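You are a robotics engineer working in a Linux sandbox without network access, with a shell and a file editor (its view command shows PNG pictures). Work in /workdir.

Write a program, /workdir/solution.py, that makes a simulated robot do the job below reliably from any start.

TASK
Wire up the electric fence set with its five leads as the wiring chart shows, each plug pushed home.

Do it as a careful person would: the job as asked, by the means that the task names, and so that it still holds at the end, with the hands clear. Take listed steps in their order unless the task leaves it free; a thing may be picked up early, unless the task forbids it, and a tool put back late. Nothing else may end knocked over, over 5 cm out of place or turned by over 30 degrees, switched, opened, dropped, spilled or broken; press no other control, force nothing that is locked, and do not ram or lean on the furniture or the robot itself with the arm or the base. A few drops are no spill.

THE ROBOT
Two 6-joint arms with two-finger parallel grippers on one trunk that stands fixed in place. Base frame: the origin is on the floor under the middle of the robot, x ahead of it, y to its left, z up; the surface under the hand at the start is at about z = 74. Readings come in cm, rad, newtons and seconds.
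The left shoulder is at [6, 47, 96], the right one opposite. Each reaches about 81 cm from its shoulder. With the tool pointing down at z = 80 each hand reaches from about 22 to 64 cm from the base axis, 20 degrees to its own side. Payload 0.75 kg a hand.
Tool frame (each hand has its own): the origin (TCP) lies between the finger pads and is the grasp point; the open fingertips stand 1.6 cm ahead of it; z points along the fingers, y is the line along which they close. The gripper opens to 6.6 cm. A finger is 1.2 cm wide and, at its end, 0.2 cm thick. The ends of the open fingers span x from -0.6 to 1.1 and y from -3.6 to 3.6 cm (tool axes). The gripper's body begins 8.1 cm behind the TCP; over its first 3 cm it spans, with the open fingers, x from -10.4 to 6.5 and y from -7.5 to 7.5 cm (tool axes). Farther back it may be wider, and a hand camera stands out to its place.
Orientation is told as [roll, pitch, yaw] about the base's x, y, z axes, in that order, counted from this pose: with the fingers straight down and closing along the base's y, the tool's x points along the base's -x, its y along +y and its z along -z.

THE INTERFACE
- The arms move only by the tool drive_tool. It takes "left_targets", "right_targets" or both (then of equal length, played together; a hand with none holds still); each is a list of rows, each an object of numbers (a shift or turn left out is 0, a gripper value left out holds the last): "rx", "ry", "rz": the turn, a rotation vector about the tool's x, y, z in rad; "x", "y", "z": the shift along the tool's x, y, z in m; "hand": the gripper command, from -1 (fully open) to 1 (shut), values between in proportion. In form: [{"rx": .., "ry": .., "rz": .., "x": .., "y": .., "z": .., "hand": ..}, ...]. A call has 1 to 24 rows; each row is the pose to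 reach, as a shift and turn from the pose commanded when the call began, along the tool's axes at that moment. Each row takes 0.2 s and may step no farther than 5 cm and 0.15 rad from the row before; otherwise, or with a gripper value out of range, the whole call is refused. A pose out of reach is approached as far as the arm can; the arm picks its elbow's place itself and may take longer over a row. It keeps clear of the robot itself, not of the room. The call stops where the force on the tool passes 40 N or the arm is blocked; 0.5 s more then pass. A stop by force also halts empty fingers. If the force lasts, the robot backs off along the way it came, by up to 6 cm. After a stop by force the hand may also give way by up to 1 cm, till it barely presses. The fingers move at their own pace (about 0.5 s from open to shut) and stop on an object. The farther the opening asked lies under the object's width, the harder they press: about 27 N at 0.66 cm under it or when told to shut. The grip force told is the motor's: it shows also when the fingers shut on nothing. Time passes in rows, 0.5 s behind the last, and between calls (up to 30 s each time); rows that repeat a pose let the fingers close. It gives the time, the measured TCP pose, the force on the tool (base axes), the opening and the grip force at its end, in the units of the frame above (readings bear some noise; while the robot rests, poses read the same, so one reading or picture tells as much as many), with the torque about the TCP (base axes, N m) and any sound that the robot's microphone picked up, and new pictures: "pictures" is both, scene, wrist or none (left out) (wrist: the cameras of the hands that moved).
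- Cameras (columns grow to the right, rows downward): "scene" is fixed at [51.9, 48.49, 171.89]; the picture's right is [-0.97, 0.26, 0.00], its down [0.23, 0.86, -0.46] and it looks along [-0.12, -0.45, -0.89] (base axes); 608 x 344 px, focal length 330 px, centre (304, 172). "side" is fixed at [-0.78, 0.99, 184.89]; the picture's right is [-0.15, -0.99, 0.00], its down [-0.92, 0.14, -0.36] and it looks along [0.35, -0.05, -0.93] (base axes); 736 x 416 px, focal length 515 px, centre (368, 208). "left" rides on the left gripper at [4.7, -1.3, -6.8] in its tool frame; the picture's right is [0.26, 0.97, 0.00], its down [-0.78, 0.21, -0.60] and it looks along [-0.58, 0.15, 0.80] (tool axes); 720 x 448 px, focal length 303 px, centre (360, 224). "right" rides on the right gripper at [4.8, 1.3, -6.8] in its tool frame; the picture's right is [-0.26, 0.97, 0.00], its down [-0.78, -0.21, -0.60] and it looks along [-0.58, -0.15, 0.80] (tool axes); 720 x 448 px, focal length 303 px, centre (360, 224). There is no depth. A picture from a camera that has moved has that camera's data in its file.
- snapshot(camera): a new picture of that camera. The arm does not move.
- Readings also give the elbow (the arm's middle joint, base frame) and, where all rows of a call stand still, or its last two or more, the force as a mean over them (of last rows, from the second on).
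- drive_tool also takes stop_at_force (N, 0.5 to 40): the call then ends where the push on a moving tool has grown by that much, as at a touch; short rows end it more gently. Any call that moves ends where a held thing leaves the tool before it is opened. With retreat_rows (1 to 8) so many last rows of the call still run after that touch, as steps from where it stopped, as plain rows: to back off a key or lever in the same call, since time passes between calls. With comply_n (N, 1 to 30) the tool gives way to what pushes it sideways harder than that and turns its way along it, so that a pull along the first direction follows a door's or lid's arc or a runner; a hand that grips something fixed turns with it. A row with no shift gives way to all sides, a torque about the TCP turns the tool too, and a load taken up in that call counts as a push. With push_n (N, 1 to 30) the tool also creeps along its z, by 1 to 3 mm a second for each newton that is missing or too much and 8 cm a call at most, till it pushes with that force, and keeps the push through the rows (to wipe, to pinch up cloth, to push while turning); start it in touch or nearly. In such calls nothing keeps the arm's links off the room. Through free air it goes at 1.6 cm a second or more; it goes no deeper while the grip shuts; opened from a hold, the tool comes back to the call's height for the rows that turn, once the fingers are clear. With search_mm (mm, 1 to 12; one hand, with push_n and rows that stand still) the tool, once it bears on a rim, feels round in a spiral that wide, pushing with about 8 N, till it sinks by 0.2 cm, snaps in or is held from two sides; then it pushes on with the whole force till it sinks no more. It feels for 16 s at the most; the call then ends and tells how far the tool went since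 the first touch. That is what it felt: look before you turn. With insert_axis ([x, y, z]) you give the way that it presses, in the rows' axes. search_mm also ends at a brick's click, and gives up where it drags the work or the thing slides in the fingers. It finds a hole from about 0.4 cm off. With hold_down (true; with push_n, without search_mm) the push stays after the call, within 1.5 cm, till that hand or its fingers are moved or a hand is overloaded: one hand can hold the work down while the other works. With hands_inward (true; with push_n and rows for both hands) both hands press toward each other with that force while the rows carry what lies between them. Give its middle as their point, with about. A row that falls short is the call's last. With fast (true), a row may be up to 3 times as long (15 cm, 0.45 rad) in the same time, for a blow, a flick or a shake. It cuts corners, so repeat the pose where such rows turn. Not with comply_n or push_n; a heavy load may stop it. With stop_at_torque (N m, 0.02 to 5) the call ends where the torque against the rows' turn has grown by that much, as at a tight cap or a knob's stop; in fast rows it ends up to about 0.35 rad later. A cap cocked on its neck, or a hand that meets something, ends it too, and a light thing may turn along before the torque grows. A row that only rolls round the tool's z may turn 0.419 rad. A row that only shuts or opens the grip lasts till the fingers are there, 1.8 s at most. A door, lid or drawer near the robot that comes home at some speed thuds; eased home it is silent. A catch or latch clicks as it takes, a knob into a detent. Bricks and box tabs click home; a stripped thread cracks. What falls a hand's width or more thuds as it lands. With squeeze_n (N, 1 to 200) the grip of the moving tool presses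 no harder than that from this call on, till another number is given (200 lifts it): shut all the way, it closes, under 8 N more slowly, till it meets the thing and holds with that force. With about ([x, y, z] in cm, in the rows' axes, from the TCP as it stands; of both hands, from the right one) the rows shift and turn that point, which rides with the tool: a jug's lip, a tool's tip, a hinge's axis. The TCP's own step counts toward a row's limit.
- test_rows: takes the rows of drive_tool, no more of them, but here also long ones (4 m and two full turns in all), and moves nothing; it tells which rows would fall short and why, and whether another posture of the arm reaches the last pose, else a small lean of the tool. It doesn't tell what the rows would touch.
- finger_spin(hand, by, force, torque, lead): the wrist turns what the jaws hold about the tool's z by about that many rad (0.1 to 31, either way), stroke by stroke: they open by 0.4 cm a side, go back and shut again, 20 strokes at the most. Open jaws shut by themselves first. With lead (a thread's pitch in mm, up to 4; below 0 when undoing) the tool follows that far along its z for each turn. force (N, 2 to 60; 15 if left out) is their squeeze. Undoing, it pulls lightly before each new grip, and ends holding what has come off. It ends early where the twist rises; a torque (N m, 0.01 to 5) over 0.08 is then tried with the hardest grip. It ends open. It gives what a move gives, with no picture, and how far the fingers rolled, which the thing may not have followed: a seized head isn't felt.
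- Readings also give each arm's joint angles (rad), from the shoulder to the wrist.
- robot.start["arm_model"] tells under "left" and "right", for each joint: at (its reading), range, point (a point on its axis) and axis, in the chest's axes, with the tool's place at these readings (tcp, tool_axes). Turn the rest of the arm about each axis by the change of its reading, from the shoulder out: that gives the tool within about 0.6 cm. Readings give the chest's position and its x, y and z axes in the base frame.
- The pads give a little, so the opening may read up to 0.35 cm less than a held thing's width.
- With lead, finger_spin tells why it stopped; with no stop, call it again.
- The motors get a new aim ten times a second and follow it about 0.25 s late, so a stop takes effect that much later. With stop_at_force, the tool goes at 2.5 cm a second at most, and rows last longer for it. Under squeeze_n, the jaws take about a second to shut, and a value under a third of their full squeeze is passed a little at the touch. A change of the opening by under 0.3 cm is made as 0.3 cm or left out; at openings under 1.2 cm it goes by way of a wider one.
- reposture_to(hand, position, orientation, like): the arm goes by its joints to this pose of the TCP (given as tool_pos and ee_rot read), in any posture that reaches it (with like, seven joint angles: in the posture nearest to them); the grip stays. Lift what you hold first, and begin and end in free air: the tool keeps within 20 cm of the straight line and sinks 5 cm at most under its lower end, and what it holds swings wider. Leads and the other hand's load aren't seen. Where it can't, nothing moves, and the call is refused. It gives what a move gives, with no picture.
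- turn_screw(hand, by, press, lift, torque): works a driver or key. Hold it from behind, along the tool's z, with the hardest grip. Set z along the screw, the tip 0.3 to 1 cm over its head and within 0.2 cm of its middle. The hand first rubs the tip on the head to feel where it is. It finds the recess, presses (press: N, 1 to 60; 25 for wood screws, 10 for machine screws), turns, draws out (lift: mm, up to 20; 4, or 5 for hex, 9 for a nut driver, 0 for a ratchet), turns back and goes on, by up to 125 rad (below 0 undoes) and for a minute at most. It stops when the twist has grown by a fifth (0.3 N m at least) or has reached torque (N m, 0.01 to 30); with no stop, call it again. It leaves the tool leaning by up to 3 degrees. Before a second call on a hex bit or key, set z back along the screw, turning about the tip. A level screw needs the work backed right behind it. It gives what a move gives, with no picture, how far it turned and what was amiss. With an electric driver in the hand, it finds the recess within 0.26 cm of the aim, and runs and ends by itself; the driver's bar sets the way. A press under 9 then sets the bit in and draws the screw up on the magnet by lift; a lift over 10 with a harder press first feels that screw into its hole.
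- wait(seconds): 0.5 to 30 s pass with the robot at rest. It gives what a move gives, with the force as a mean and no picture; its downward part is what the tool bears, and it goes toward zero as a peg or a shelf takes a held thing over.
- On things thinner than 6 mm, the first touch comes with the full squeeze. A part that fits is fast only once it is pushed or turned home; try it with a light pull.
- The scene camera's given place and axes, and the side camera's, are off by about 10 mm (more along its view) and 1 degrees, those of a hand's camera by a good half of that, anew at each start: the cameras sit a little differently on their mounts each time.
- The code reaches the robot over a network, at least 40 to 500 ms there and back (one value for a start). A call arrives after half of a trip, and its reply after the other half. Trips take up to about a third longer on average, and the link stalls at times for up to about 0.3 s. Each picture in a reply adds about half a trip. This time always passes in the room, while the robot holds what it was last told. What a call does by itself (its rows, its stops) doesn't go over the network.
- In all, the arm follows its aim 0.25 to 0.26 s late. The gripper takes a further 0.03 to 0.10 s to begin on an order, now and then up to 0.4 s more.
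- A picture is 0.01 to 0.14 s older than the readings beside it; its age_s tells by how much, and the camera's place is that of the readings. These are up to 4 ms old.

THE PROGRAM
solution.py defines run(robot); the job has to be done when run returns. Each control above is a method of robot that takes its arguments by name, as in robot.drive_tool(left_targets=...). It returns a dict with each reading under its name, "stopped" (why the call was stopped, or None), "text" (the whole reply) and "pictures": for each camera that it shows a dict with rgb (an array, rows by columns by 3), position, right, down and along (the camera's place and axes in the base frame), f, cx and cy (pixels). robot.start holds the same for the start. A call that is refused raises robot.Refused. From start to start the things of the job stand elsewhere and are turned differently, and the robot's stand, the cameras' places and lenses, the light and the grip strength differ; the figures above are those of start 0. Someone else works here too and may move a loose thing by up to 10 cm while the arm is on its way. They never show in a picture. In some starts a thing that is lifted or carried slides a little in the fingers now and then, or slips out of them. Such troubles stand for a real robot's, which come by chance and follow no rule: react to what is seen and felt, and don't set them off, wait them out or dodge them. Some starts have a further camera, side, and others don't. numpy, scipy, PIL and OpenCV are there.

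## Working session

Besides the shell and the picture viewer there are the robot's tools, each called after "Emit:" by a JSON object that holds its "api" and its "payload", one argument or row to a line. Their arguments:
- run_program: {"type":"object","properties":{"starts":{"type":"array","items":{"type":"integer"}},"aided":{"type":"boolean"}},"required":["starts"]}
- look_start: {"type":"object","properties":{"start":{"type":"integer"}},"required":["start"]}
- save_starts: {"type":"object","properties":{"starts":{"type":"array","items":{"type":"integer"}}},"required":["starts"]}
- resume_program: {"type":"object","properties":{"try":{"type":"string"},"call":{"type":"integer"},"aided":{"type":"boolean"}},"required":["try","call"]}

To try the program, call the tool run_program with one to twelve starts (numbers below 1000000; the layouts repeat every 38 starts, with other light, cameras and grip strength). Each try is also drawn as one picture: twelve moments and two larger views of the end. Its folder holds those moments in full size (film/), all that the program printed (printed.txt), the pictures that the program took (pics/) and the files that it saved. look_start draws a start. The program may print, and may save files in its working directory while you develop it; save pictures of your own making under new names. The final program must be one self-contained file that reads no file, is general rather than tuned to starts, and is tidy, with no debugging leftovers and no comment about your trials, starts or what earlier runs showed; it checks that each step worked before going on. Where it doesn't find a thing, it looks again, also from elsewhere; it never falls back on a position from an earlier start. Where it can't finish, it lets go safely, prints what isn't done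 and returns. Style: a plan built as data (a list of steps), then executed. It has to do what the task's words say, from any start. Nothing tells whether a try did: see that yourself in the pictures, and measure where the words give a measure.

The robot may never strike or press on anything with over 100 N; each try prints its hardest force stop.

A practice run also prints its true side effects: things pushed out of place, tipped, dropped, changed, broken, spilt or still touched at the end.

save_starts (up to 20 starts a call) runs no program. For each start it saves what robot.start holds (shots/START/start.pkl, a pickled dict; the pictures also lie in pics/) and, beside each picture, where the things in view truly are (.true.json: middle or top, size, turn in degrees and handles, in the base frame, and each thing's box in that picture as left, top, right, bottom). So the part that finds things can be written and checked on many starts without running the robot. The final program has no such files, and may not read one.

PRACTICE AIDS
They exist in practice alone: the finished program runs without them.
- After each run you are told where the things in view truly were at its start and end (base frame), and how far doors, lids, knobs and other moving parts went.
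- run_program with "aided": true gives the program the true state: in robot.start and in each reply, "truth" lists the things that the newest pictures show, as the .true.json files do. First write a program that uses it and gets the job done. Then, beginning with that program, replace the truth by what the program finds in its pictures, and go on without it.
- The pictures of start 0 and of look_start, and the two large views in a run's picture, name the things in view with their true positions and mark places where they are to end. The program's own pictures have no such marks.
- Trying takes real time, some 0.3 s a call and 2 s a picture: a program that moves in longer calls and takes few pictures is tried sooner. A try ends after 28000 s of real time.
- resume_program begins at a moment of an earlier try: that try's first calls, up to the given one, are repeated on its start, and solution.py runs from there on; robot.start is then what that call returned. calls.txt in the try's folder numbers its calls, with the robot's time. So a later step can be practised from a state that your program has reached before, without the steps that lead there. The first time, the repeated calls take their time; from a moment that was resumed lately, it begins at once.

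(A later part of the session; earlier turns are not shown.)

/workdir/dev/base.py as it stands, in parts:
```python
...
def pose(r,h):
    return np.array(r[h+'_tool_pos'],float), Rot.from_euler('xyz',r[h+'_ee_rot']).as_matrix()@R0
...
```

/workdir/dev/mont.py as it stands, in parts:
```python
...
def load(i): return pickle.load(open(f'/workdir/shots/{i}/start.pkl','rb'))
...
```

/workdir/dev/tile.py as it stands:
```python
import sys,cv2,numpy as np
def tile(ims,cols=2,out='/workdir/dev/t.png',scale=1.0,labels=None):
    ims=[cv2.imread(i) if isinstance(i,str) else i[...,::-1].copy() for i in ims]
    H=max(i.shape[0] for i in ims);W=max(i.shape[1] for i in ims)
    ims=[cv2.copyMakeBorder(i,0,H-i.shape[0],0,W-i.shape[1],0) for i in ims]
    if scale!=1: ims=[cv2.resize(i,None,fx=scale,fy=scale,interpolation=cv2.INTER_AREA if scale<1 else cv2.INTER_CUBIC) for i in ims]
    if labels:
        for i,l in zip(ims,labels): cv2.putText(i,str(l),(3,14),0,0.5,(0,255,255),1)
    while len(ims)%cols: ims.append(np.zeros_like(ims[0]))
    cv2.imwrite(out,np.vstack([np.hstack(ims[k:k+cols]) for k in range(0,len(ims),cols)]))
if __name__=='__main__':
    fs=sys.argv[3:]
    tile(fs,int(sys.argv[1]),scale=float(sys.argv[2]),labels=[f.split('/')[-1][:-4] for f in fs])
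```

View /workdir/dev/t.png

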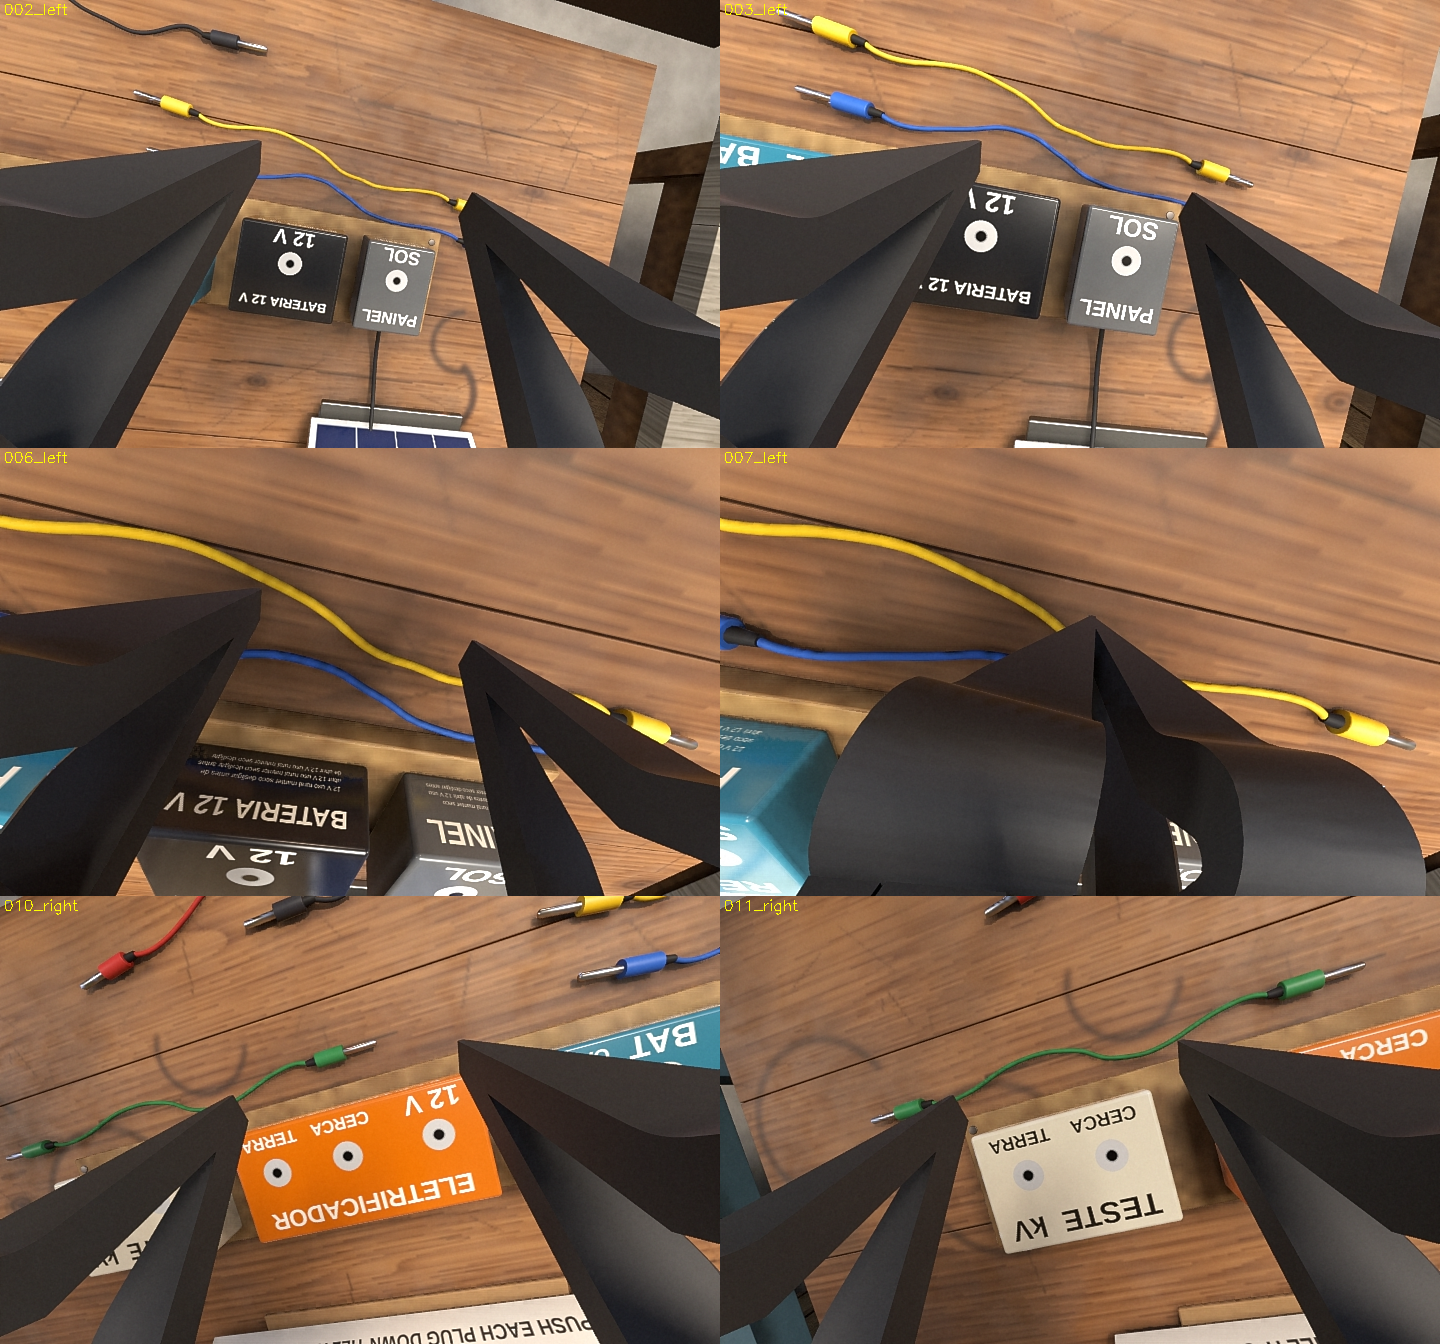

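```bash
cd /workdir; cat > dev/kin.py <<'E'
import numpy as np
from scipy.spatial.transform import Rotation as Rot
DOWN=np.diag([-1.,1,-1])
def ry(a):
    c,s=np.cos(a),np.sin(a); return np.array([[c,0,s],[0,1,0],[-s,0,c]])
def rz(a):
    c,s=np.cos(a),np.sin(a); return np.array([[c,-s,0],[s,c,0],[0,0,1]])
UP,FORE,HAND,BEND=np.hypot(30,6),30.0,20.0,np.arctan2(6,30)
SH={'left':np.array([6.,47,96]),'right':np.array([6.,-47,96])}
MIR={'left':np.array([-1,1,1,-1,1,-1.]),'right':np.ones(6)}
LO=np.array([-3.054,-1.815,0.035,-3.054,-1.833,-3.054]);HI=np.array([3.054,1.222,3.107,3.054,2.199,3.054])
def fk(h,q):
    q=q*MIR[h]; A=rz(q[0]); e=SH[h]+A@ry(q[1]+BEND)[:,2]*UP; B=A@ry(q[1]+q[2]); w=e+B[:,2]*FORE
    R=B@rz(q[3])@ry(q[4])@rz(q[5]); return w+HAND*R[:,2],R
def ik(h,p,R,flip=False):
    w=p-HAND*R[:,2]-SH[h]; r=np.hypot(w[0],w[1]); d=np.linalg.norm(w)
    if d>UP+FORE-0.05: return None
    a=np.arctan2(r,w[2]); q1=np.arctan2(w[1],w[0])
    u=a-np.arccos((UP**2+d*d-FORE**2)/(2*UP*d)); f=a+np.arccos((FORE**2+d*d-UP**2)/(2*FORE*d))
    W=(rz(q1)@ry(f)).T@R; s=-1 if flip else 1
    q5=s*np.arccos(np.clip(W[2,2],-1,1)); q4=np.arctan2(s*W[1,2],s*W[0,2]); q6=np.arctan2(s*W[2,1],-s*W[2,0])
    return np.array([q1,u-BEND,f-u+BEND,q4,q5,q6])*MIR[h]
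def joints(r,h): return np.delete(np.array(r[h+'_joint angles']),2)
def ori(psi,tau): return rz(np.radians(psi))@ry(np.radians(tau))@DOWN
E
cat > dev/a1.py <<'E'
import sys; sys.path.insert(0,'/workdir/dev')
from kin import *; from base import pose; from mont import load
import pickle,json
np.set_printoptions(precision=2,suppress=True,linewidth=160)
L=pickle.load(open('runs/004_start0/log.pkl','rb'))
for t,r in L[:-1]:
    q=joints(r,t); p,R=fk(t,q); pm,Rm=pose(r,t)
    print(t,p-pm,np.degrees(Rot.from_matrix(R@Rm.T).as_rotvec()),ik(t,pm,Rm)-q)
from scipy.optimize import least_squares
def proj(c,X,dx=np.zeros(6)):
    R=Rot.from_rotvec(dx[3:]).as_matrix()@np.array([c['right'],c['down'],c['along']]).T
    Y=(X-c['position']-dx[:3])@R
    return Y[:,:2]/Y[:,2:]*c['f']+[c['cx'],c['cy']]
for i in range(0,38,2):
    s=load(i)
    for h in('left','right'):
        T=json.load(open(f'shots/{i}/pics/000_{h}.true.json'))['things']
        T=[t for t in T if 'plug' in t['name'] and 'box' in t and t['box'][0]>1 and t['box'][1]>1 and t['box'][2]<718]
        if len(T)<3: continue
        X=np.array([t['centre'] for t in T]); u=np.array([[(t['box'][0]+t['box'][2])/2,(t['box'][1]+t['box'][3])/2] for t in T])
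        c=s['pictures'][h]
        o=least_squares(lambda d:np.r_[(proj(c,X,d)-u).ravel()/2,d[:3]/0.6],np.zeros(6))
        print(i,h,len(T),o.x[:3],np.degrees(o.x[3:]),round(np.abs(o.fun).max(),1), (u-proj(c,X)).mean(0))
E
python3 dev/a1.py
```

```text
left [ 0.03 -0.01 -0.04] [-0.01  0.05  0.08] [ 0. -0.  0. -0.  0. -0.]
left [-0.02 -0.05 -0.06] [-0.04  0.07 -0.02] [-0. -0. -0. -0.  0. -0.]
left [ 0.04  0.   -0.01] [-0.07 -0.02 -0.12] [ 0. -0.  0.  0. -0.  0.]
left [-0.01 -0.06 -0.03] [-0.12  0.1  -0.18] [-0.   -0.01  0.02 -0.   -0.01 -0.  ]
left [ 0.05 -0.03 -0.04] [ 0.01 -0.04 -0.14] [ 0. -0.  0.  0.  0.  0.]
left [ 0.01 -0.01 -0.06] [ 0.06  0.06 -0.03] [-0. -0.  0. -0. -0.  0.]
left [ 0.05 -0.03 -0.05] [-0.04  0.1  -0.09] [ 0. -0.  0. -0.  0.  0.]
right [ 0.01 -0.05 -0.03] [0.03 0.07 0.02] [ 0.  0. -0. -0.  0.  0.]
right [ 0.01 -0.   -0.01] [ 0.09  0.06 -0.02] [ 0. -0.  0. -0. -0.  0.]
right [ 0.02  0.02 -0.05] [0.07 0.06 0.04] [ 0. -0.  0. -0.  0.  0.]
0 left 6 [ 0.12  0.31 -0.07] [ 0.99  0.18 -1.58] 0.5 [-3.3  -2.78]
2 left 5 [-0.04  0.07 -0.08] [ 0.07 -1.14  2.83] 0.6 [-6.79 -4.31]
2 right 4 [ 0.14  0.09 -0.31] [-0.85  0.7   0.29] 0.6 [5.47 2.59]
4 left 6 [ 0.06 -0.   -0.12] [ 2.42 -0.33  0.03] 0.4 [-16.48  -5.95]
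6 right 4 [ 0.03  0.1  -0.34] [ 0.6  -0.35  2.93] 0.6 [-11.29   0.98]
8 left 5 [ 0.29  0.22 -0.74] [ 0.04  0.79 -0.75] 1.2 [-0.96  4.09]
8 right 7 [-0.02 -0.13  0.07] [ 1.45 -0.07 -3.24] 0.5 [ 0.11 -1.49]
10 left 3 [ 0.1   0.31 -0.32] [-1.    1.95 -1.65] 0.5 [ 4.72 12.12]
10 right 7 [-0.02 -0.29 -0.  ] [0.87 1.7  1.66] 0.6 [-5.07 14.09]
12 left 5 [-0.14 -0.34  0.91] [-1.63  2.02  3.39] 1.5 [ 1.34 18.32]
14 left 4 [ 0.08  0.06 -0.27] [-0.74  3.    1.02] 0.5 [-3.52 21.62]
16 right 6 [ 0.14  0.04 -0.36] [1.81 0.01 0.28] 0.6 [-12.81   2.96]
18 left 3 [ 0.59  0.03 -1.6 ] [ 3.25 -2.84 -0.14] 2.7 [-18.5  -21.94]
20 left 8 [-0.37 -0.12  1.17] [-0.99  3.76  1.  ] 2.8 [ 1.81 25.27]
20 right 6 [-0.07 -0.01  0.16] [1.45 1.89 1.23] 0.6 [-10.61  16.16]
22 left 7 [ 0.15  0.31 -0.59] [ 0.3  -0.23  0.31] 1.0 [-5.09 -2.65]
22 right 5 [-0.13  0.16  0.41] [4.28 0.97 1.07] 0.7 [-28.87  14.68]
24 left 4 [-0.01  0.    0.16] [0.99 0.48 1.99] 0.3 [-11.74   1.18]
24 right 3 [-0.06  0.08  0.15] [0.51 0.22 1.47] 0.3 [-5.92  0.84]
26 left 6 [ 0.28  0.57 -0.55] [ 0.95 -0.43 -2.88] 0.9 [-4.88 -5.03]
26 right 5 [ 0.16  0.5  -0.47] [-2.15 -1.76  0.69] 0.9 [  7.11 -13.06]
28 left 7 [ 0.01 -0.64 -0.12] [-0.21 -3.38  0.71] 1.1 [  9.08 -17.81]
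28 right 3 [-0.11  0.01  0.83] [3.13 3.02 0.96] 1.4 [-22.39  26.53]
30 left 4 [ 0.25 -0.16 -1.14] [-1.38 -1.83  1.09] 1.9 [14.67 -5.23]
30 right 5 [ 0.07 -0.09 -0.38] [-0.57 -0.73  1.84] 0.6 [ 0.2  -4.38]
32 left 5 [ 0.32 -0.45 -0.81] [ 2.28 -2.97  1.47] 1.3 [-11.19 -21.91]
32 right 6 [ 0.1  -0.15 -0.19] [-1.24  1.25 -1.62] 0.6 [15.54  3.71]
34 left 6 [-0.36 -0.34  0.89] [ 3.37 -3.21  0.58] 1.5 [-16.08 -23.63]
36 left 3 [-0.07  0.34  0.23] [ 1.89  0.78 -0.77] 0.9 [-16.08   0.94]
```

```bash
cd /workdir; cat > dev/a2.py <<'E'
import sys; sys.path.insert(0,'/workdir/dev')
from kin import *; from mont import load
import pickle,json,cv2
np.set_printoptions(precision=2,suppress=True,linewidth=160)
from scipy.optimize import least_squares
def proj(c,X,dx=np.zeros(6)):
    R=Rot.from_rotvec(dx[3:]).as_matrix()@np.array([c['right'],c['down'],c['along']]).T
    Y=(X-c['position']-dx[:3])@R
    return Y[:,:2]/Y[:,2:]*c['f']+[c['cx'],c['cy']]
def calib(i,h):
    s=load(i); c=s['pictures'][h]; H,W=c['rgb'].shape[:2]
    T=json.load(open(f'shots/{i}/pics/000_{h}.true.json'))['things']
    T=[t for t in T if 'plug' in t['name'] and 'box' in t and t['box'][0]>1 and t['box'][1]>1 and t['box'][2]<W-2]
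    X=np.array([t['centre'] for t in T]); u=np.array([[(t['box'][0]+t['box'][2])/2,(t['box'][1]+t['box'][3])/2] for t in T])
    o=least_squares(lambda d:np.r_[(proj(c,X,d)-u).ravel()/1,d[:3]/0.8],np.zeros(6),loss='soft_l1')
    return c,o.x
def ortho(c,d,z,x0=42,x1=68,y0=-55,y1=42,k=15):
    ys,xs=np.meshgrid(np.arange(y1,y0,-1/k),np.arange(x1,x0,-1/k))
    u=proj(c,np.c_[xs.ravel(),ys.ravel(),np.full(xs.size,z)],d).reshape(*xs.shape,2).astype(np.float32)
    return cv2.remap(c['rgb'],u[...,0],u[...,1],cv2.INTER_CUBIC)
if __name__=='__main__':
    cl,dl=calib(0,'left'); cr,dr=calib(0,'right')
    for a,b in [((270,234),(604,138)),((311,241),(664,122))]:
        o=least_squares(lambda X:np.r_[proj(cl,X[None],dl)[0]-a,proj(cr,X[None],dr)[0]-b],[52,0,80.]); print(o.x,o.fun)
    from tile import tile
    ims=[ortho(*calib(i,'side'),79.7,x0=46,x1=66) for i in (0,2,6,8,22,13,10)]
    tile(ims,1,labels=(0,2,6,8,22,13,10),scale=0.8)
E
python3 dev/a2.py
```

```text
[49.75 -4.1  80.55] [ 0.06  1.26 -0.44 -0.9 ]
[49.65  1.02 80.8 ] [ 0.06  1.34 -0.43 -0.91]
```

View /workdir/dev/t.png

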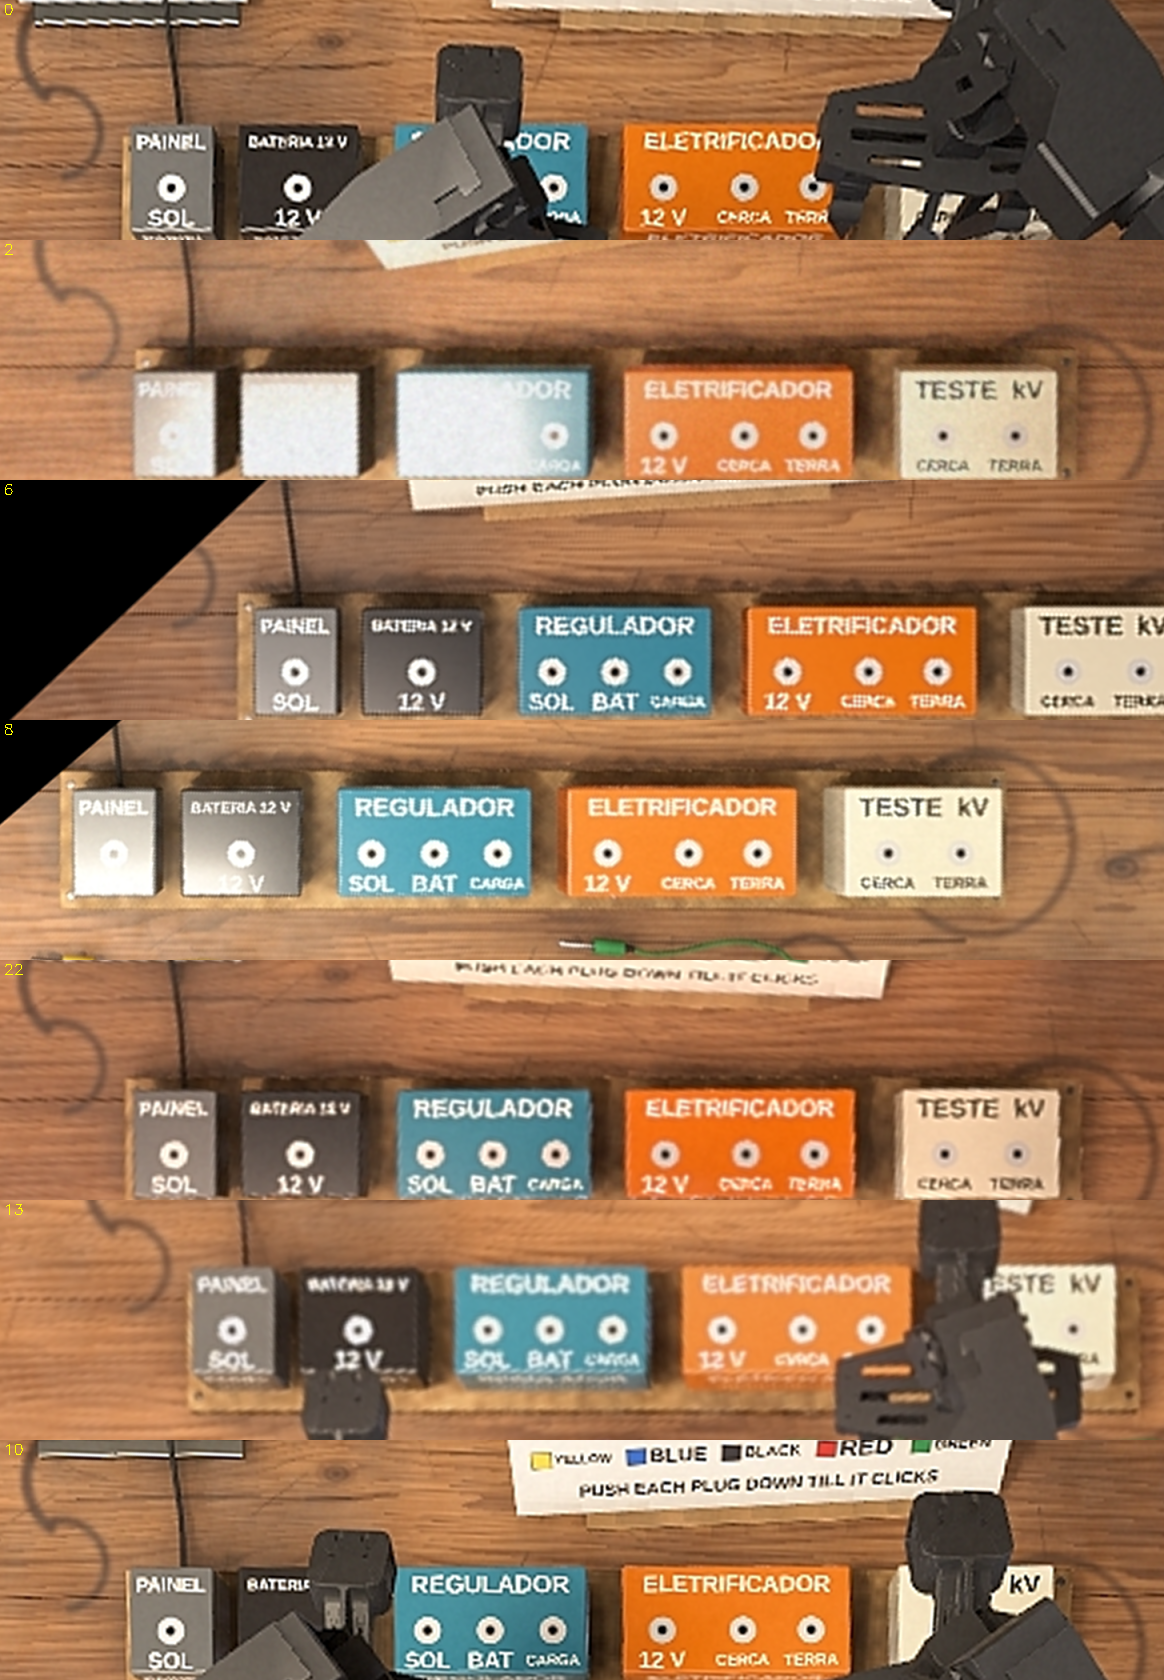

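```bash
cd /workdir; cat > dev/bot.py <<'E'
import time, pickle, os, sys
sys.path.insert(0,'/workdir/dev')
import numpy as np, cv2
from kin import *
np.set_printoptions(precision=2,suppress=True,linewidth=170)
def pose(r,h):
    return np.array(r[h+'_tool_pos'],float), Rot.from_euler('xyz',r[h+'_ee_rot']).as_matrix()@DOWN
def rpy(R): return Rot.from_matrix(R@DOWN).as_euler('xyz').tolist()
def rv(R): return Rot.from_matrix(R).as_rotvec()
def rot(v): return Rot.from_rotvec(v).as_matrix()
def wrist_path(h,q0,p0,p1,q1,n=60):
    out=[];q=q0.copy()
    for s in np.linspace(0,1,n+1)[1:]:
        p=p0+(p1-p0)*s; q[3:]=q0[3:]+(q1[3:]-q0[3:])*s
        for _ in range(4):
            c=fk(h,q)[0]; J=np.array([(fk(h,q+1e-4*np.eye(6)[k])[0]-c)/1e-4 for k in range(3)]).T
            q[:3]+=np.linalg.solve(J.T@J+np.eye(3),J.T@(p-c))
        out.append((p,fk(h,q)[1]))
    return out
class Bot:
    def __init__(s,robot):
        s.robot=robot; s.r=robot.start; s.log=[]
        s.cmd={h:pose(s.r,h) for h in('left','right')}
    def pose(s,h): return pose(s.r,h)
    def drive(s,h,poses,hand=None,pics='none',**kw):
        for i in range(0,len(poses),24):
            p0,Ra=s.cmd[h]; rows=[]
            for p,R in poses[i:i+24]:
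                row=dict(zip(['x','y','z','rx','ry','rz'],map(float,np.r_[Ra.T@(p-p0)/100,rv(Ra.T@R)])))
                if hand is not None: row['hand']=float(hand)
                rows.append(row)
            t=time.time()
            r=s.robot.drive_tool(**{h+'_targets':rows},pictures=pics if i+24>=len(poses) else 'none',**kw)
            s.r=r; s.cmd[h]=(p,R); s.log.append((h,r,(p,R)))
            pm,Rm=pose(r,h)
            print(f"[{len(s.log)}] t={r['t']:.1f} real={time.time()-t:.1f} {h} n={len(rows)} cmd={p} err={pm-p} rot={np.degrees(rv(Rm@R.T))} F={r[h+'_wrist_force']} w={r[h+'_gripper_width']} g={r[h+'_finger_force']} q={joints(r,h)} stop={r['stopped']}")
            extra=[l for l in r['text'].split('\n') if not l.startswith(('t:','left_','right_','chest','left joints','right joints'))]
            if extra: print('     ',extra)
            if r['stopped'] or 'out of reach' in r['text'] or 'push_n' in kw or 'comply_n' in kw:
                s.cmd[h]=(pm,Rm); break
        return r
    def line(s,h,p,R=None,step=3.0,rstep=0.12,hold=0,**kw):
        p0,Ra=s.cmd[h]; p=np.array(p,float); R=Ra if R is None else R; w=rv(Ra.T@R)
        n=max(1,int(np.ceil(max(np.linalg.norm(p-p0)/step,np.linalg.norm(w)/rstep))))
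        return s.drive(h,[(p0+(p-p0)*k/n,Ra@rot(w*k/n)) for k in list(range(1,n+1))+[n]*hold],**kw)
    def swing(s,h,p,R,flip=False,step=3.0,rstep=0.12,**kw):
        p=np.array(p,float); p0,Ra=s.cmd[h]; qm=joints(s.r,h); q0=ik(h,p0,Ra,qm[4]<0); q1=ik(h,p,R,flip)
        assert q1 is not None and (q1>LO).all() and (q1<HI).all(),q1
        path=wrist_path(h,q0,p0,p,q1); path[-1]=(p,R); out=[];last=(p0,Ra)
        for k,(a,A) in enumerate(path[:-1]):
            b,B=path[k+1]
            if np.linalg.norm(b-last[0])>step or np.linalg.norm(rv(B.T@last[1]))>rstep: out.append((a,A)); last=(a,A)
        return s.drive(h,out+[(p,R)],**kw)
    def nudge(s,h,p,R=None,gain=1.0,**kw):
        pm,Rm=s.pose(h); p0,Ra=s.cmd[h]
        return s.line(h,p0+gain*(np.array(p)-pm),Ra if R is None else rot(gain*rv(R@Rm.T))@Ra,**kw)
    def snap(s,c):
        r=s.robot.snapshot(camera=c); s.log.append(('snap',r,None)); return r
    def truth(s,r,name):
        for t in r.get('truth',[]):
            if name in t['name'] and 'plug' in t['name']: print('   T',{k:v for k,v in t.items() if k not in('size',)})
    def save(s,name='log.pkl'):
        pickle.dump(s.log,open(name,'wb'))
def hand_for(w): return 1-2*w/6.6
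E
cat > solution.py <<'E'
import sys; sys.path.insert(0,'/workdir/dev')
from bot import *
def run(robot):
    b=Bot(robot); h='left'
    print(robot.start['truth'][:2] if isinstance(robot.start['truth'],list) else robot.start['truth'].keys())
    az=np.radians(82); u=np.array([np.cos(az),np.sin(az),0]); body=np.array([41.3,36.5,74.7])-0.9*u
    R=ori(82-180,35)
    g=body-R@np.array([0.2,0,1.0])
    b.swing(h,g+[0,0,10],R,hand=hand_for(3.2),pics='wrist')
    b.line(h,g+[0,0,3],pics='wrist')
    b.nudge(h,g+[0,0,3],R)
    r=b.nudge(h,g+[0,0,3],R,pics='both')
    b.line(h,b.cmd[h][0]-[0,0,1.5],pics='none')
    for k in range(5):
        b.line(h,b.cmd[h][0]-[0,0,0.5],hold=2,pics='wrist' if k in(2,4) else 'none')
    r=b.line(h,b.cmd[h][0],hand=1,hold=3,pics='wrist'); b.truth(r,'yellow')
    r=b.line(h,b.cmd[h][0]+[0,0,10],pics='wrist'); b.truth(r,'yellow')
    Ri=ori(0,-55)
    t=np.array([50,27.7,80.6+4.2+3])-Ri@np.array([0.2,0,1.0])
    r=b.swing(h,t+[-6,0,2],Ri,flip=False,pics='both'); b.truth(r,'yellow')
    b.line(h,t); r=b.nudge(h,t,Ri,pics='both'); b.truth(r,'yellow')
    b.snap('side')
    b.save()
E
python3 -c "
import sys; sys.path.insert(0,'dev')
from bot import *
Ri=ori(0,-55)
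for y in (27.7,17,6,1,-4):
  for psi in (0,-20,20):
    print(y,psi,ik('left',np.array([49,y,86]),ori(psi,-55)),ik('left',np.array([49,y,86]),ori(psi,-55),True))
"
```

```text
27.7 0 [ 0.63  0.35  2.19 -2.    0.56  2.46] [ 0.63  0.35  2.19  1.14 -0.56 -0.68]
27.7 -20 [ 0.46  0.31  2.27 -2.91  0.4   2.99] [ 0.46  0.31  2.27  0.24 -0.4  -0.15]
27.7 20 [ 0.73  0.44  2.02 -1.48  0.81  2.26] [ 0.73  0.44  2.02  1.66 -0.81 -0.88]
17 0 [ 0.85  0.5   1.89 -1.58  0.66  2.16] [ 0.85  0.5   1.89  1.56 -0.66 -0.98]
17 -20 [ 0.72  0.43  2.03 -2.23  0.39  2.49] [ 0.72  0.43  2.03  0.91 -0.39 -0.65]
17 20 [ 0.91  0.62  1.66 -1.23  0.97  2.08] [ 0.91  0.62  1.66  1.91 -0.97 -1.07]
6 0 [ 0.99  0.72  1.46 -1.27  0.8   1.87] [ 0.99  0.72  1.46  1.87 -0.8  -1.27]
6 -20 [ 0.91  0.61  1.67 -1.62  0.45  1.97] [ 0.91  0.61  1.67  1.53 -0.45 -1.18]
6 20 [ 1.04  0.89  1.13 -1.06  1.18  1.85] [ 1.04  0.89  1.13  2.08 -1.18 -1.29]
1 0 [ 1.05  0.85  1.2  -1.15  0.89  1.73] [ 1.05  0.85  1.2   2.   -0.89 -1.41]
1 -20 [ 0.97  0.72  1.46 -1.38  0.51  1.75] [ 0.97  0.72  1.46  1.76 -0.51 -1.4 ]
1 20 [ 1.08  1.09  0.72 -0.99  1.32  1.69] [ 1.08  1.09  0.72  2.15 -1.32 -1.45]
-4 0 [ 1.09  1.03  0.83 -1.03  1.01  1.55] [ 1.09  1.03  0.83  2.11 -1.01 -1.59]
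-4 -20 [ 1.02  0.85  1.2  -1.17  0.59  1.53] [ 1.02  0.85  1.2   1.97 -0.59 -1.61]
-4 20 None None
```

Emit:
{"api": "run_program", "payload": {
  "starts": [0],
  "aided": true
}}

```text
start 0: the program ran to its end; ended at 28 s after 17 calls; force stops 0; side effects: fence yellow lead a is still touched; picture: runs/005_start0/film.png
truly, at the start (base frame, cm): yellow lead middle [39.0, 19.0, 74.3]; yellow jack plug middle [41.3, 36.5, 74.7], turned 172.0 degrees; yellow jack plug middle [36.7, 1.5, 74.7], turned 172.0 degrees; blue lead middle [43.2, 21.0, 74.3]; blue jack plug middle [45.6, 38.7, 74.7], turned 174.0 degrees; blue jack plug middle [42.0, 3.4, 74.7], turned 174.0 degrees; black lead middle [29.2, -7.1, 74.3]; black jack plug middle [29.1, 7.1, 74.7], turned -180.0 degrees; black jack plug middle [29.3, -21.3, 74.7], turned -180.0 degrees; red lead middle [25.7, -21.3, 74.3]; red jack plug middle [22.8, -3.8, 74.7], turned -171.0 degrees; red jack plug middle [28.6, -38.7, 74.7], turned -171.0 degrees; green lead middle [42.4, -37.1, 74.3]; green jack plug middle [42.1, -19.4, 74.7], turned -179.0 degrees; green jack plug middle [42.7, -54.8, 74.7], turned -179.0 degrees; wiring chart middle [75.1, -20.2, 87.4], turned -91.0 degrees
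truly, at the end (base frame, cm): yellow lead middle [47.9, 19.2, 86.1]; yellow jack plug middle [50.6, 27.9, 87.6], turned -78.0 degrees; yellow jack plug middle [40.4, 8.9, 75.2], turned 76.0 degrees; blue lead middle [43.2, 21.0, 74.3]; blue jack plug middle [45.6, 38.7, 74.7], turned 174.0 degrees; blue jack plug middle [42.0, 3.4, 74.7], turned 174.0 degrees; black lead middle [29.2, -7.1, 74.3]; black jack plug middle [29.1, 7.1, 74.7], turned -180.0 degrees; black jack plug middle [29.3, -21.3, 74.7], turned -180.0 degrees; red lead middle [25.7, -21.3, 74.3]; red jack plug middle [22.8, -3.8, 74.7], turned -171.0 degrees; red jack plug middle [28.6, -38.7, 74.7], turned -171.0 degrees; green lead middle [42.4, -37.1, 74.3]; green jack plug middle [42.1, -19.4, 74.7], turned -179.0 degrees; green jack plug middle [42.7, -54.8, 74.7], turned -179.0 degrees; wiring chart middle [75.1, -20.2, 87.4], turned -91.0 degrees
-2.2, 1.8, 2.6] w=3.19 g=0.0 q=[ 0.61  0.66  1.85 -0.64  1.05 -0.66] stop=None
[9] t=13.3 real=1.6 left n=3 cmd=[40.92 35.48 74.52] err=[-0.16 -0.32  0.72] rot=[-0.9  -0.46  0.2 ] F=[-7.6, 3.2, 11.7] w=3.11 g=0.2 q=[ 0.61  0.67  1.85 -0.64  1.04 -0.64] stop=None
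[10] t=14.6 real=3.1 left n=3 cmd=[40.92 35.48 74.02] err=[-0.09 -0.35  1.17] rot=[-0.78 -0.81  0.59] F=[-14.7, 5.0, 22.9] w=3.0 g=0.0 q=[ 0.61  0.67  1.85 -0.64  1.05 -0.63] stop=None
[11] t=16.2 real=4.0 left n=4 cmd=[40.92 35.48 74.02] err=[ 0.49 -0.47  1.16] rot=[-0.86 -1.4  -0.08] F=[-4.7, 3.1, 18.0] w=1.28 g=27.2 q=[ 0.61  0.68  1.84 -0.66  1.04 -0.63] stop=None
   T {'name': 'yellow jack plug', 'centre': [41.8, 36.4, 74.8], 'yaw': 172.0, 'tilt': 92, 'foot_top_z': [73.9, 75.8]}
   T {'name': 'yellow jack plug', 'centre': [36.6, 1.4, 74.7], 'yaw': 172.0, 'tilt': 90, 'foot_top_z': [73.9, 75.5]}
[12] t=17.7 real=5.2 left n=4 cmd=[40.92 35.48 84.02] err=[-0.3  -0.25 -1.06] rot=[-0.09  1.06 -0.1 ] F=[3.0, -2.7, -2.6] w=1.28 g=27.1 q=[ 0.61  0.49  1.85 -0.58  1.22 -0.79] stop=None
   T {'name': 'yellow jack plug', 'centre': [40.9, 36.6, 82.6], 'yaw': 172.0, 'tilt': 92, 'foot_top_z': [81.6, 83.5]}
   T {'name': 'yellow jack plug', 'centre': [36.7, 2.7, 74.7], 'yaw': 172.0, 'tilt': 90, 'foot_top_z': [73.9, 75.5]}
[13] t=23.3 real=15.5 left n=24 cmd=[42.82 29.26 89.23] err=[-0.06 -0.17 -0.64] rot=[ 0.34  1.01 -0.02] F=[3.6, -5.2, -3.2] w=1.28 g=27.5 q=[ 0.78  0.19  2.28 -1.5   0.72  1.64] stop=None
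[14] t=25.1 real=7.0 left n=6 cmd=[43.3  27.7  90.54] err=[-0.04 -0.16 -0.62] rot=[ 0.03  0.8  -0.07] F=[3.0, -5.2, -3.3] w=1.26 g=27.1 q=[ 0.75  0.13  2.33 -1.74  0.59  2.27] stop=None
   T {'name': 'yellow jack plug', 'centre': [44.6, 27.8, 89.1], 'yaw': -78.0, 'tilt': 1, 'foot_top_z': [85.8, 92.4]}
   T {'name': 'yellow jack plug', 'centre': [38.7, 7.5, 75.6], 'yaw': 73.0, 'tilt': 64, 'foot_top_z': [73.5, 77.7]}
[15] t=26.4 real=3.6 left n=3 cmd=[49.3  27.7  88.54] err=[-0.42 -0.02  0.28] rot=[-0.76  0.22  0.01] F=[-4.7, 2.1, 1.9] w=1.26 g=26.7 q=[ 0.62  0.26  2.19 -1.87  0.52  2.31] stop=None
[16] t=27.2 real=3.6 left n=1 cmd=[49.71 27.72 88.25] err=[-0.47 -0.14  0.17] rot=[-1.09  0.44 -0.17] F=[-3.9, 3.6, 2.6] w=1.26 g=27.1 q=[ 0.62  0.28  2.17 -1.88  0.52  2.31] stop=None
   T {'name': 'yellow jack plug', 'centre': [50.6, 27.9, 87.6], 'yaw': -78.0, 'tilt': 1, 'foot_top_z': [84.3, 90.9]}
   T {'name': 'yellow jack plug', 'centre': [40.4, 8.9, 75.2], 'yaw': 77.0, 'tilt': 72, 'foot_top_z': [73.5, 77.0]}
```

```bash
cd /workdir/runs/005_start0; head -12 printed.txt | cut -c1-220; cd pics; ls *.png | tr '\n' ' '; L=($(ls *_left.png)); python3 /workdir/dev/tile.py 2 1 ${L[1]} ${L[3]} ${L[5]} ${L[6]} ${L[8]} ${L[9]}
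```

```text
[{'name': 'yellow lead', 'centre': [39.0, 19.0, 74.3], 'corners': [[37.1, 4.5, 74.7], [40.9, 33.5, 74.7], [40.9, 33.5, 74.7], [37.1, 4.5, 74.7]], 'top_z': 74.7}, {'name': 'yellow jack plug', 'centre': [41.3, 36.5, 74.7],
[1] t=4.4 real=6.1 left n=19 cmd=[41.07 34.88 85.4 ] err=[ 0.01 -0.53  0.55] rot=[-1.58 -0.6   0.22] F=[0.8, -1.1, 2.8] w=3.19 g=0.1 q=[ 0.61  0.41  1.84 -0.55  1.24 -0.81] stop=None
[2] t=5.7 real=2.4 left n=3 cmd=[41.07 34.88 78.4 ] err=[ 0.15 -0.49  0.65] rot=[-1.5  -0.46 -0.03] F=[2.2, -0.8, 2.3] w=3.19 g=0.0 q=[ 0.61  0.56  1.85 -0.59  1.09 -0.72] stop=None
[3] t=6.6 real=1.3 left n=1 cmd=[40.92 35.37 77.76] err=[ 0.16 -0.6   0.38] rot=[-1.74 -0.57 -0.04] F=[0.2, 1.3, 0.9] w=3.19 g=0.0 q=[ 0.61  0.59  1.85 -0.61  1.09 -0.7 ] stop=None
[4] t=7.4 real=2.2 left n=1 cmd=[40.92 35.48 78.02] err=[ 0.12 -0.59  0.16] rot=[-1.56 -0.6  -0.02] F=[-0.4, 0.1, 0.1] w=3.19 g=0.0 q=[ 0.61  0.59  1.85 -0.62  1.09 -0.7 ] stop=None
[5] t=8.4 real=1.1 left n=1 cmd=[40.92 35.48 76.52] err=[-0.05 -0.41  0.42] rot=[-1.11 -0.24  0.05] F=[-1.5, 1.1, 2.3] w=3.19 g=0.1 q=[ 0.61  0.62  1.85 -0.62  1.08 -0.68] stop=None
[6] t=9.6 real=1.4 left n=3 cmd=[40.92 35.48 76.02] err=[-0.07 -0.4   0.4 ] rot=[-1.11 -0.24  0.05] F=[-2.3, 1.4, 2.8] w=3.19 g=0.1 q=[ 0.61  0.64  1.85 -0.63  1.07 -0.67] stop=None
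[7] t=10.8 real=1.4 left n=3 cmd=[40.92 35.48 75.52] err=[-0.13 -0.36  0.39] rot=[-1.09 -0.1   0.04] F=[-2.7, 1.8, 3.3] w=3.19 g=0.1 q=[ 0.61  0.65  1.85 -0.63  1.06 -0.66] stop=None
[8] t=12.0 real=2.3 left n=3 cmd=[40.92 35.48 75.02] err=[-0.17 -0.32  0.41] rot=[-0.97 -0.12 -0.02] F=[-2.2, 1.8, 2.6] w=3.19 g=0.0 q=[ 0.61  0.66  1.85 -0.64  1.05 -0.66] stop=None
[9] t=13.3 real=1.6 left n=3 cmd=[40.92 35.48 74.52] err=[-0.16 -0.32  0.72] rot=[-0.9  -0.46  0.2 ] F=[-7.6, 3.2, 11.7] w=3.11 g=0.2 q=[ 0.61  0.67  1.85 -0.64  1.04 -0.64] stop=None
[10] t=14.6 real=3.1 left n=3 cmd=[40.92 35.48 74.02] err=[-0.09 -0.35  1.17] rot=[-0.78 -0.81  0.59] F=[-14.7, 5.0, 22.9] w=3.0 g=0.0 q=[ 0.61  0.67  1.85 -0.64  1.05 -0.63] stop=None
[11] t=16.2 real=4.0 left n=4 cmd=[40.92 35.48 74.02] err=[ 0.49 -0.47  1.16] rot=[-0.86 -1.4  -0.08] F=[-4.7, 3.1, 18.0] w=1.28 g=27.2 q=[ 0.61  0.68  1.84 -0.66  1.04 -0.63] stop=None
000_left.png 000_right.png 000_scene.png 000_side.png 001_left.png 002_left.png 005_left.png 005_scene.png 009_left.png 012_left.png 013_left.png 014_left.png 017_left.png 017_scene.png 019_left.png 019_scene.png 020_side.png 
```

View /workdir/dev/t.png

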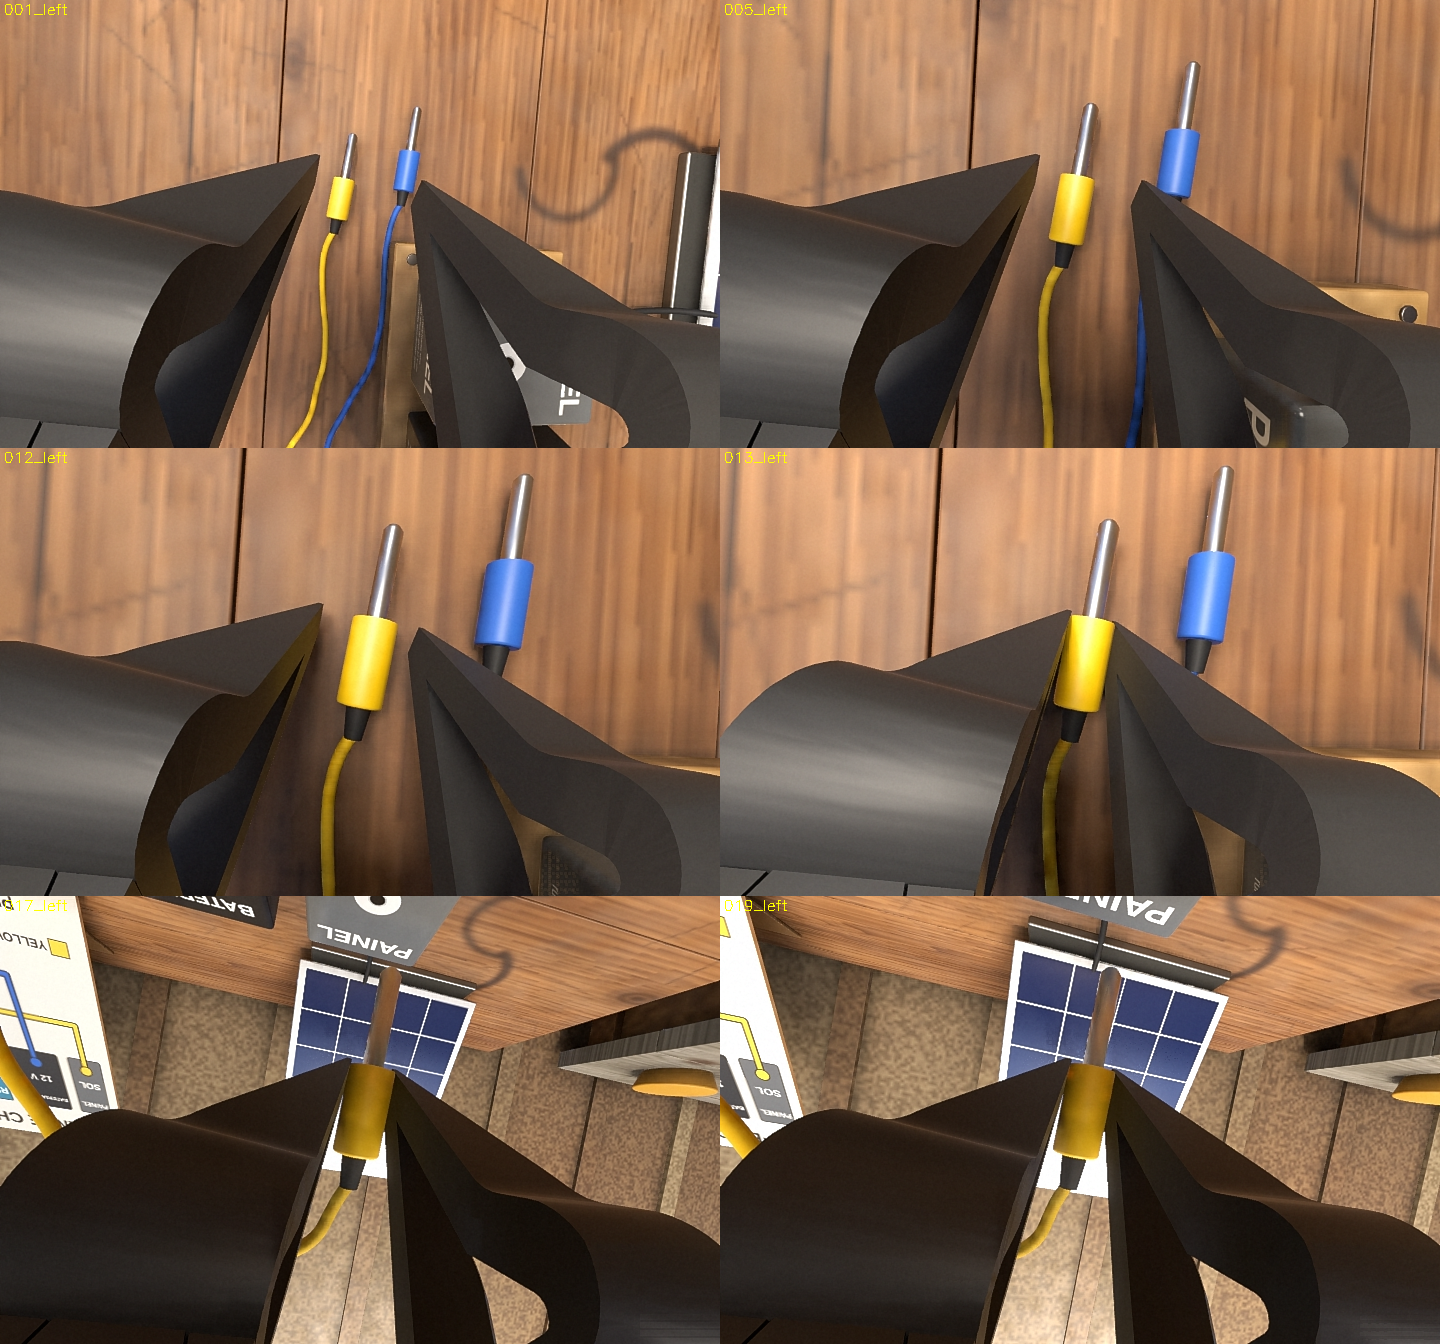

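```bash
cd /workdir/runs/005_start0/pics; python3 - <<'E'
import sys; sys.path.insert(0,'/workdir/dev')
from tile import *
a=cv2.imread('020_side.png')[100:330,60:400,::-1]; b=cv2.imread('019_scene.png')[130:344,150:490,::-1]; c=cv2.imread('005_scene.png')[130:344,150:490,::-1]
tile([a,b,c],2,scale=2.2)
E
```

```text
(no output)
```

View /workdir/dev/t.png

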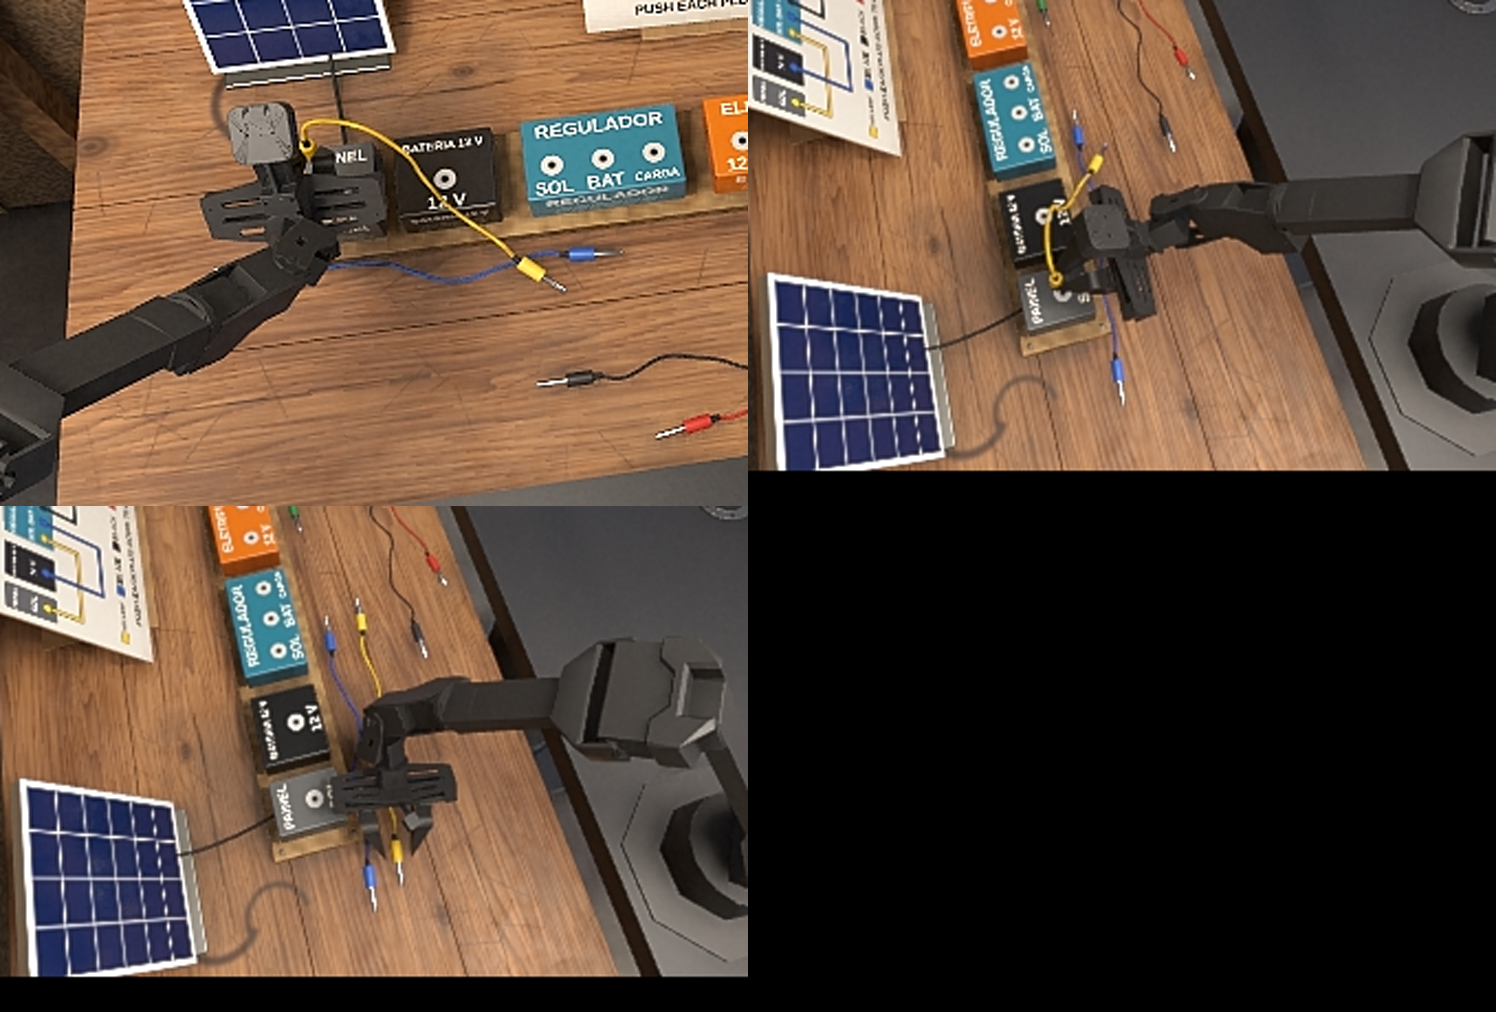

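```bash
cd /workdir; cat > solution.py <<'E'
import sys; sys.path.insert(0,'/workdir/dev')
from bot import *
def run(robot):
    b=Bot(robot); h='left'
    Ri=ori(0,-55); b.cmd[h]=(np.array([49.71,27.72,88.25]),Ri)
    r=b.line(h,b.cmd[h][0]+[-0.6,-0.1,-2.7],step=1,hold=1,pics='wrist'); b.truth(r,'yellow')
    r=b.line(h,b.cmd[h][0]+[0,0,-0.6],step=1,hold=1,pics='wrist'); b.truth(r,'yellow')
    ax=(Ri.T@[0,0,-1.]).tolist()
    r=b.drive(h,[b.cmd[h]]*2,push_n=20,search_mm=5,insert_axis=ax,pics='wrist'); b.truth(r,'yellow')
    print(r['text'])
    r=b.drive(h,[b.cmd[h]]*3,hand=hand_for(3.0),pics='wrist'); b.truth(r,'yellow')
    r=b.line(h,b.cmd[h][0]+[-6,0,2],pics='both'); b.truth(r,'yellow')
    b.snap('side')
    b.save()
E
```

```text
(no output)
```

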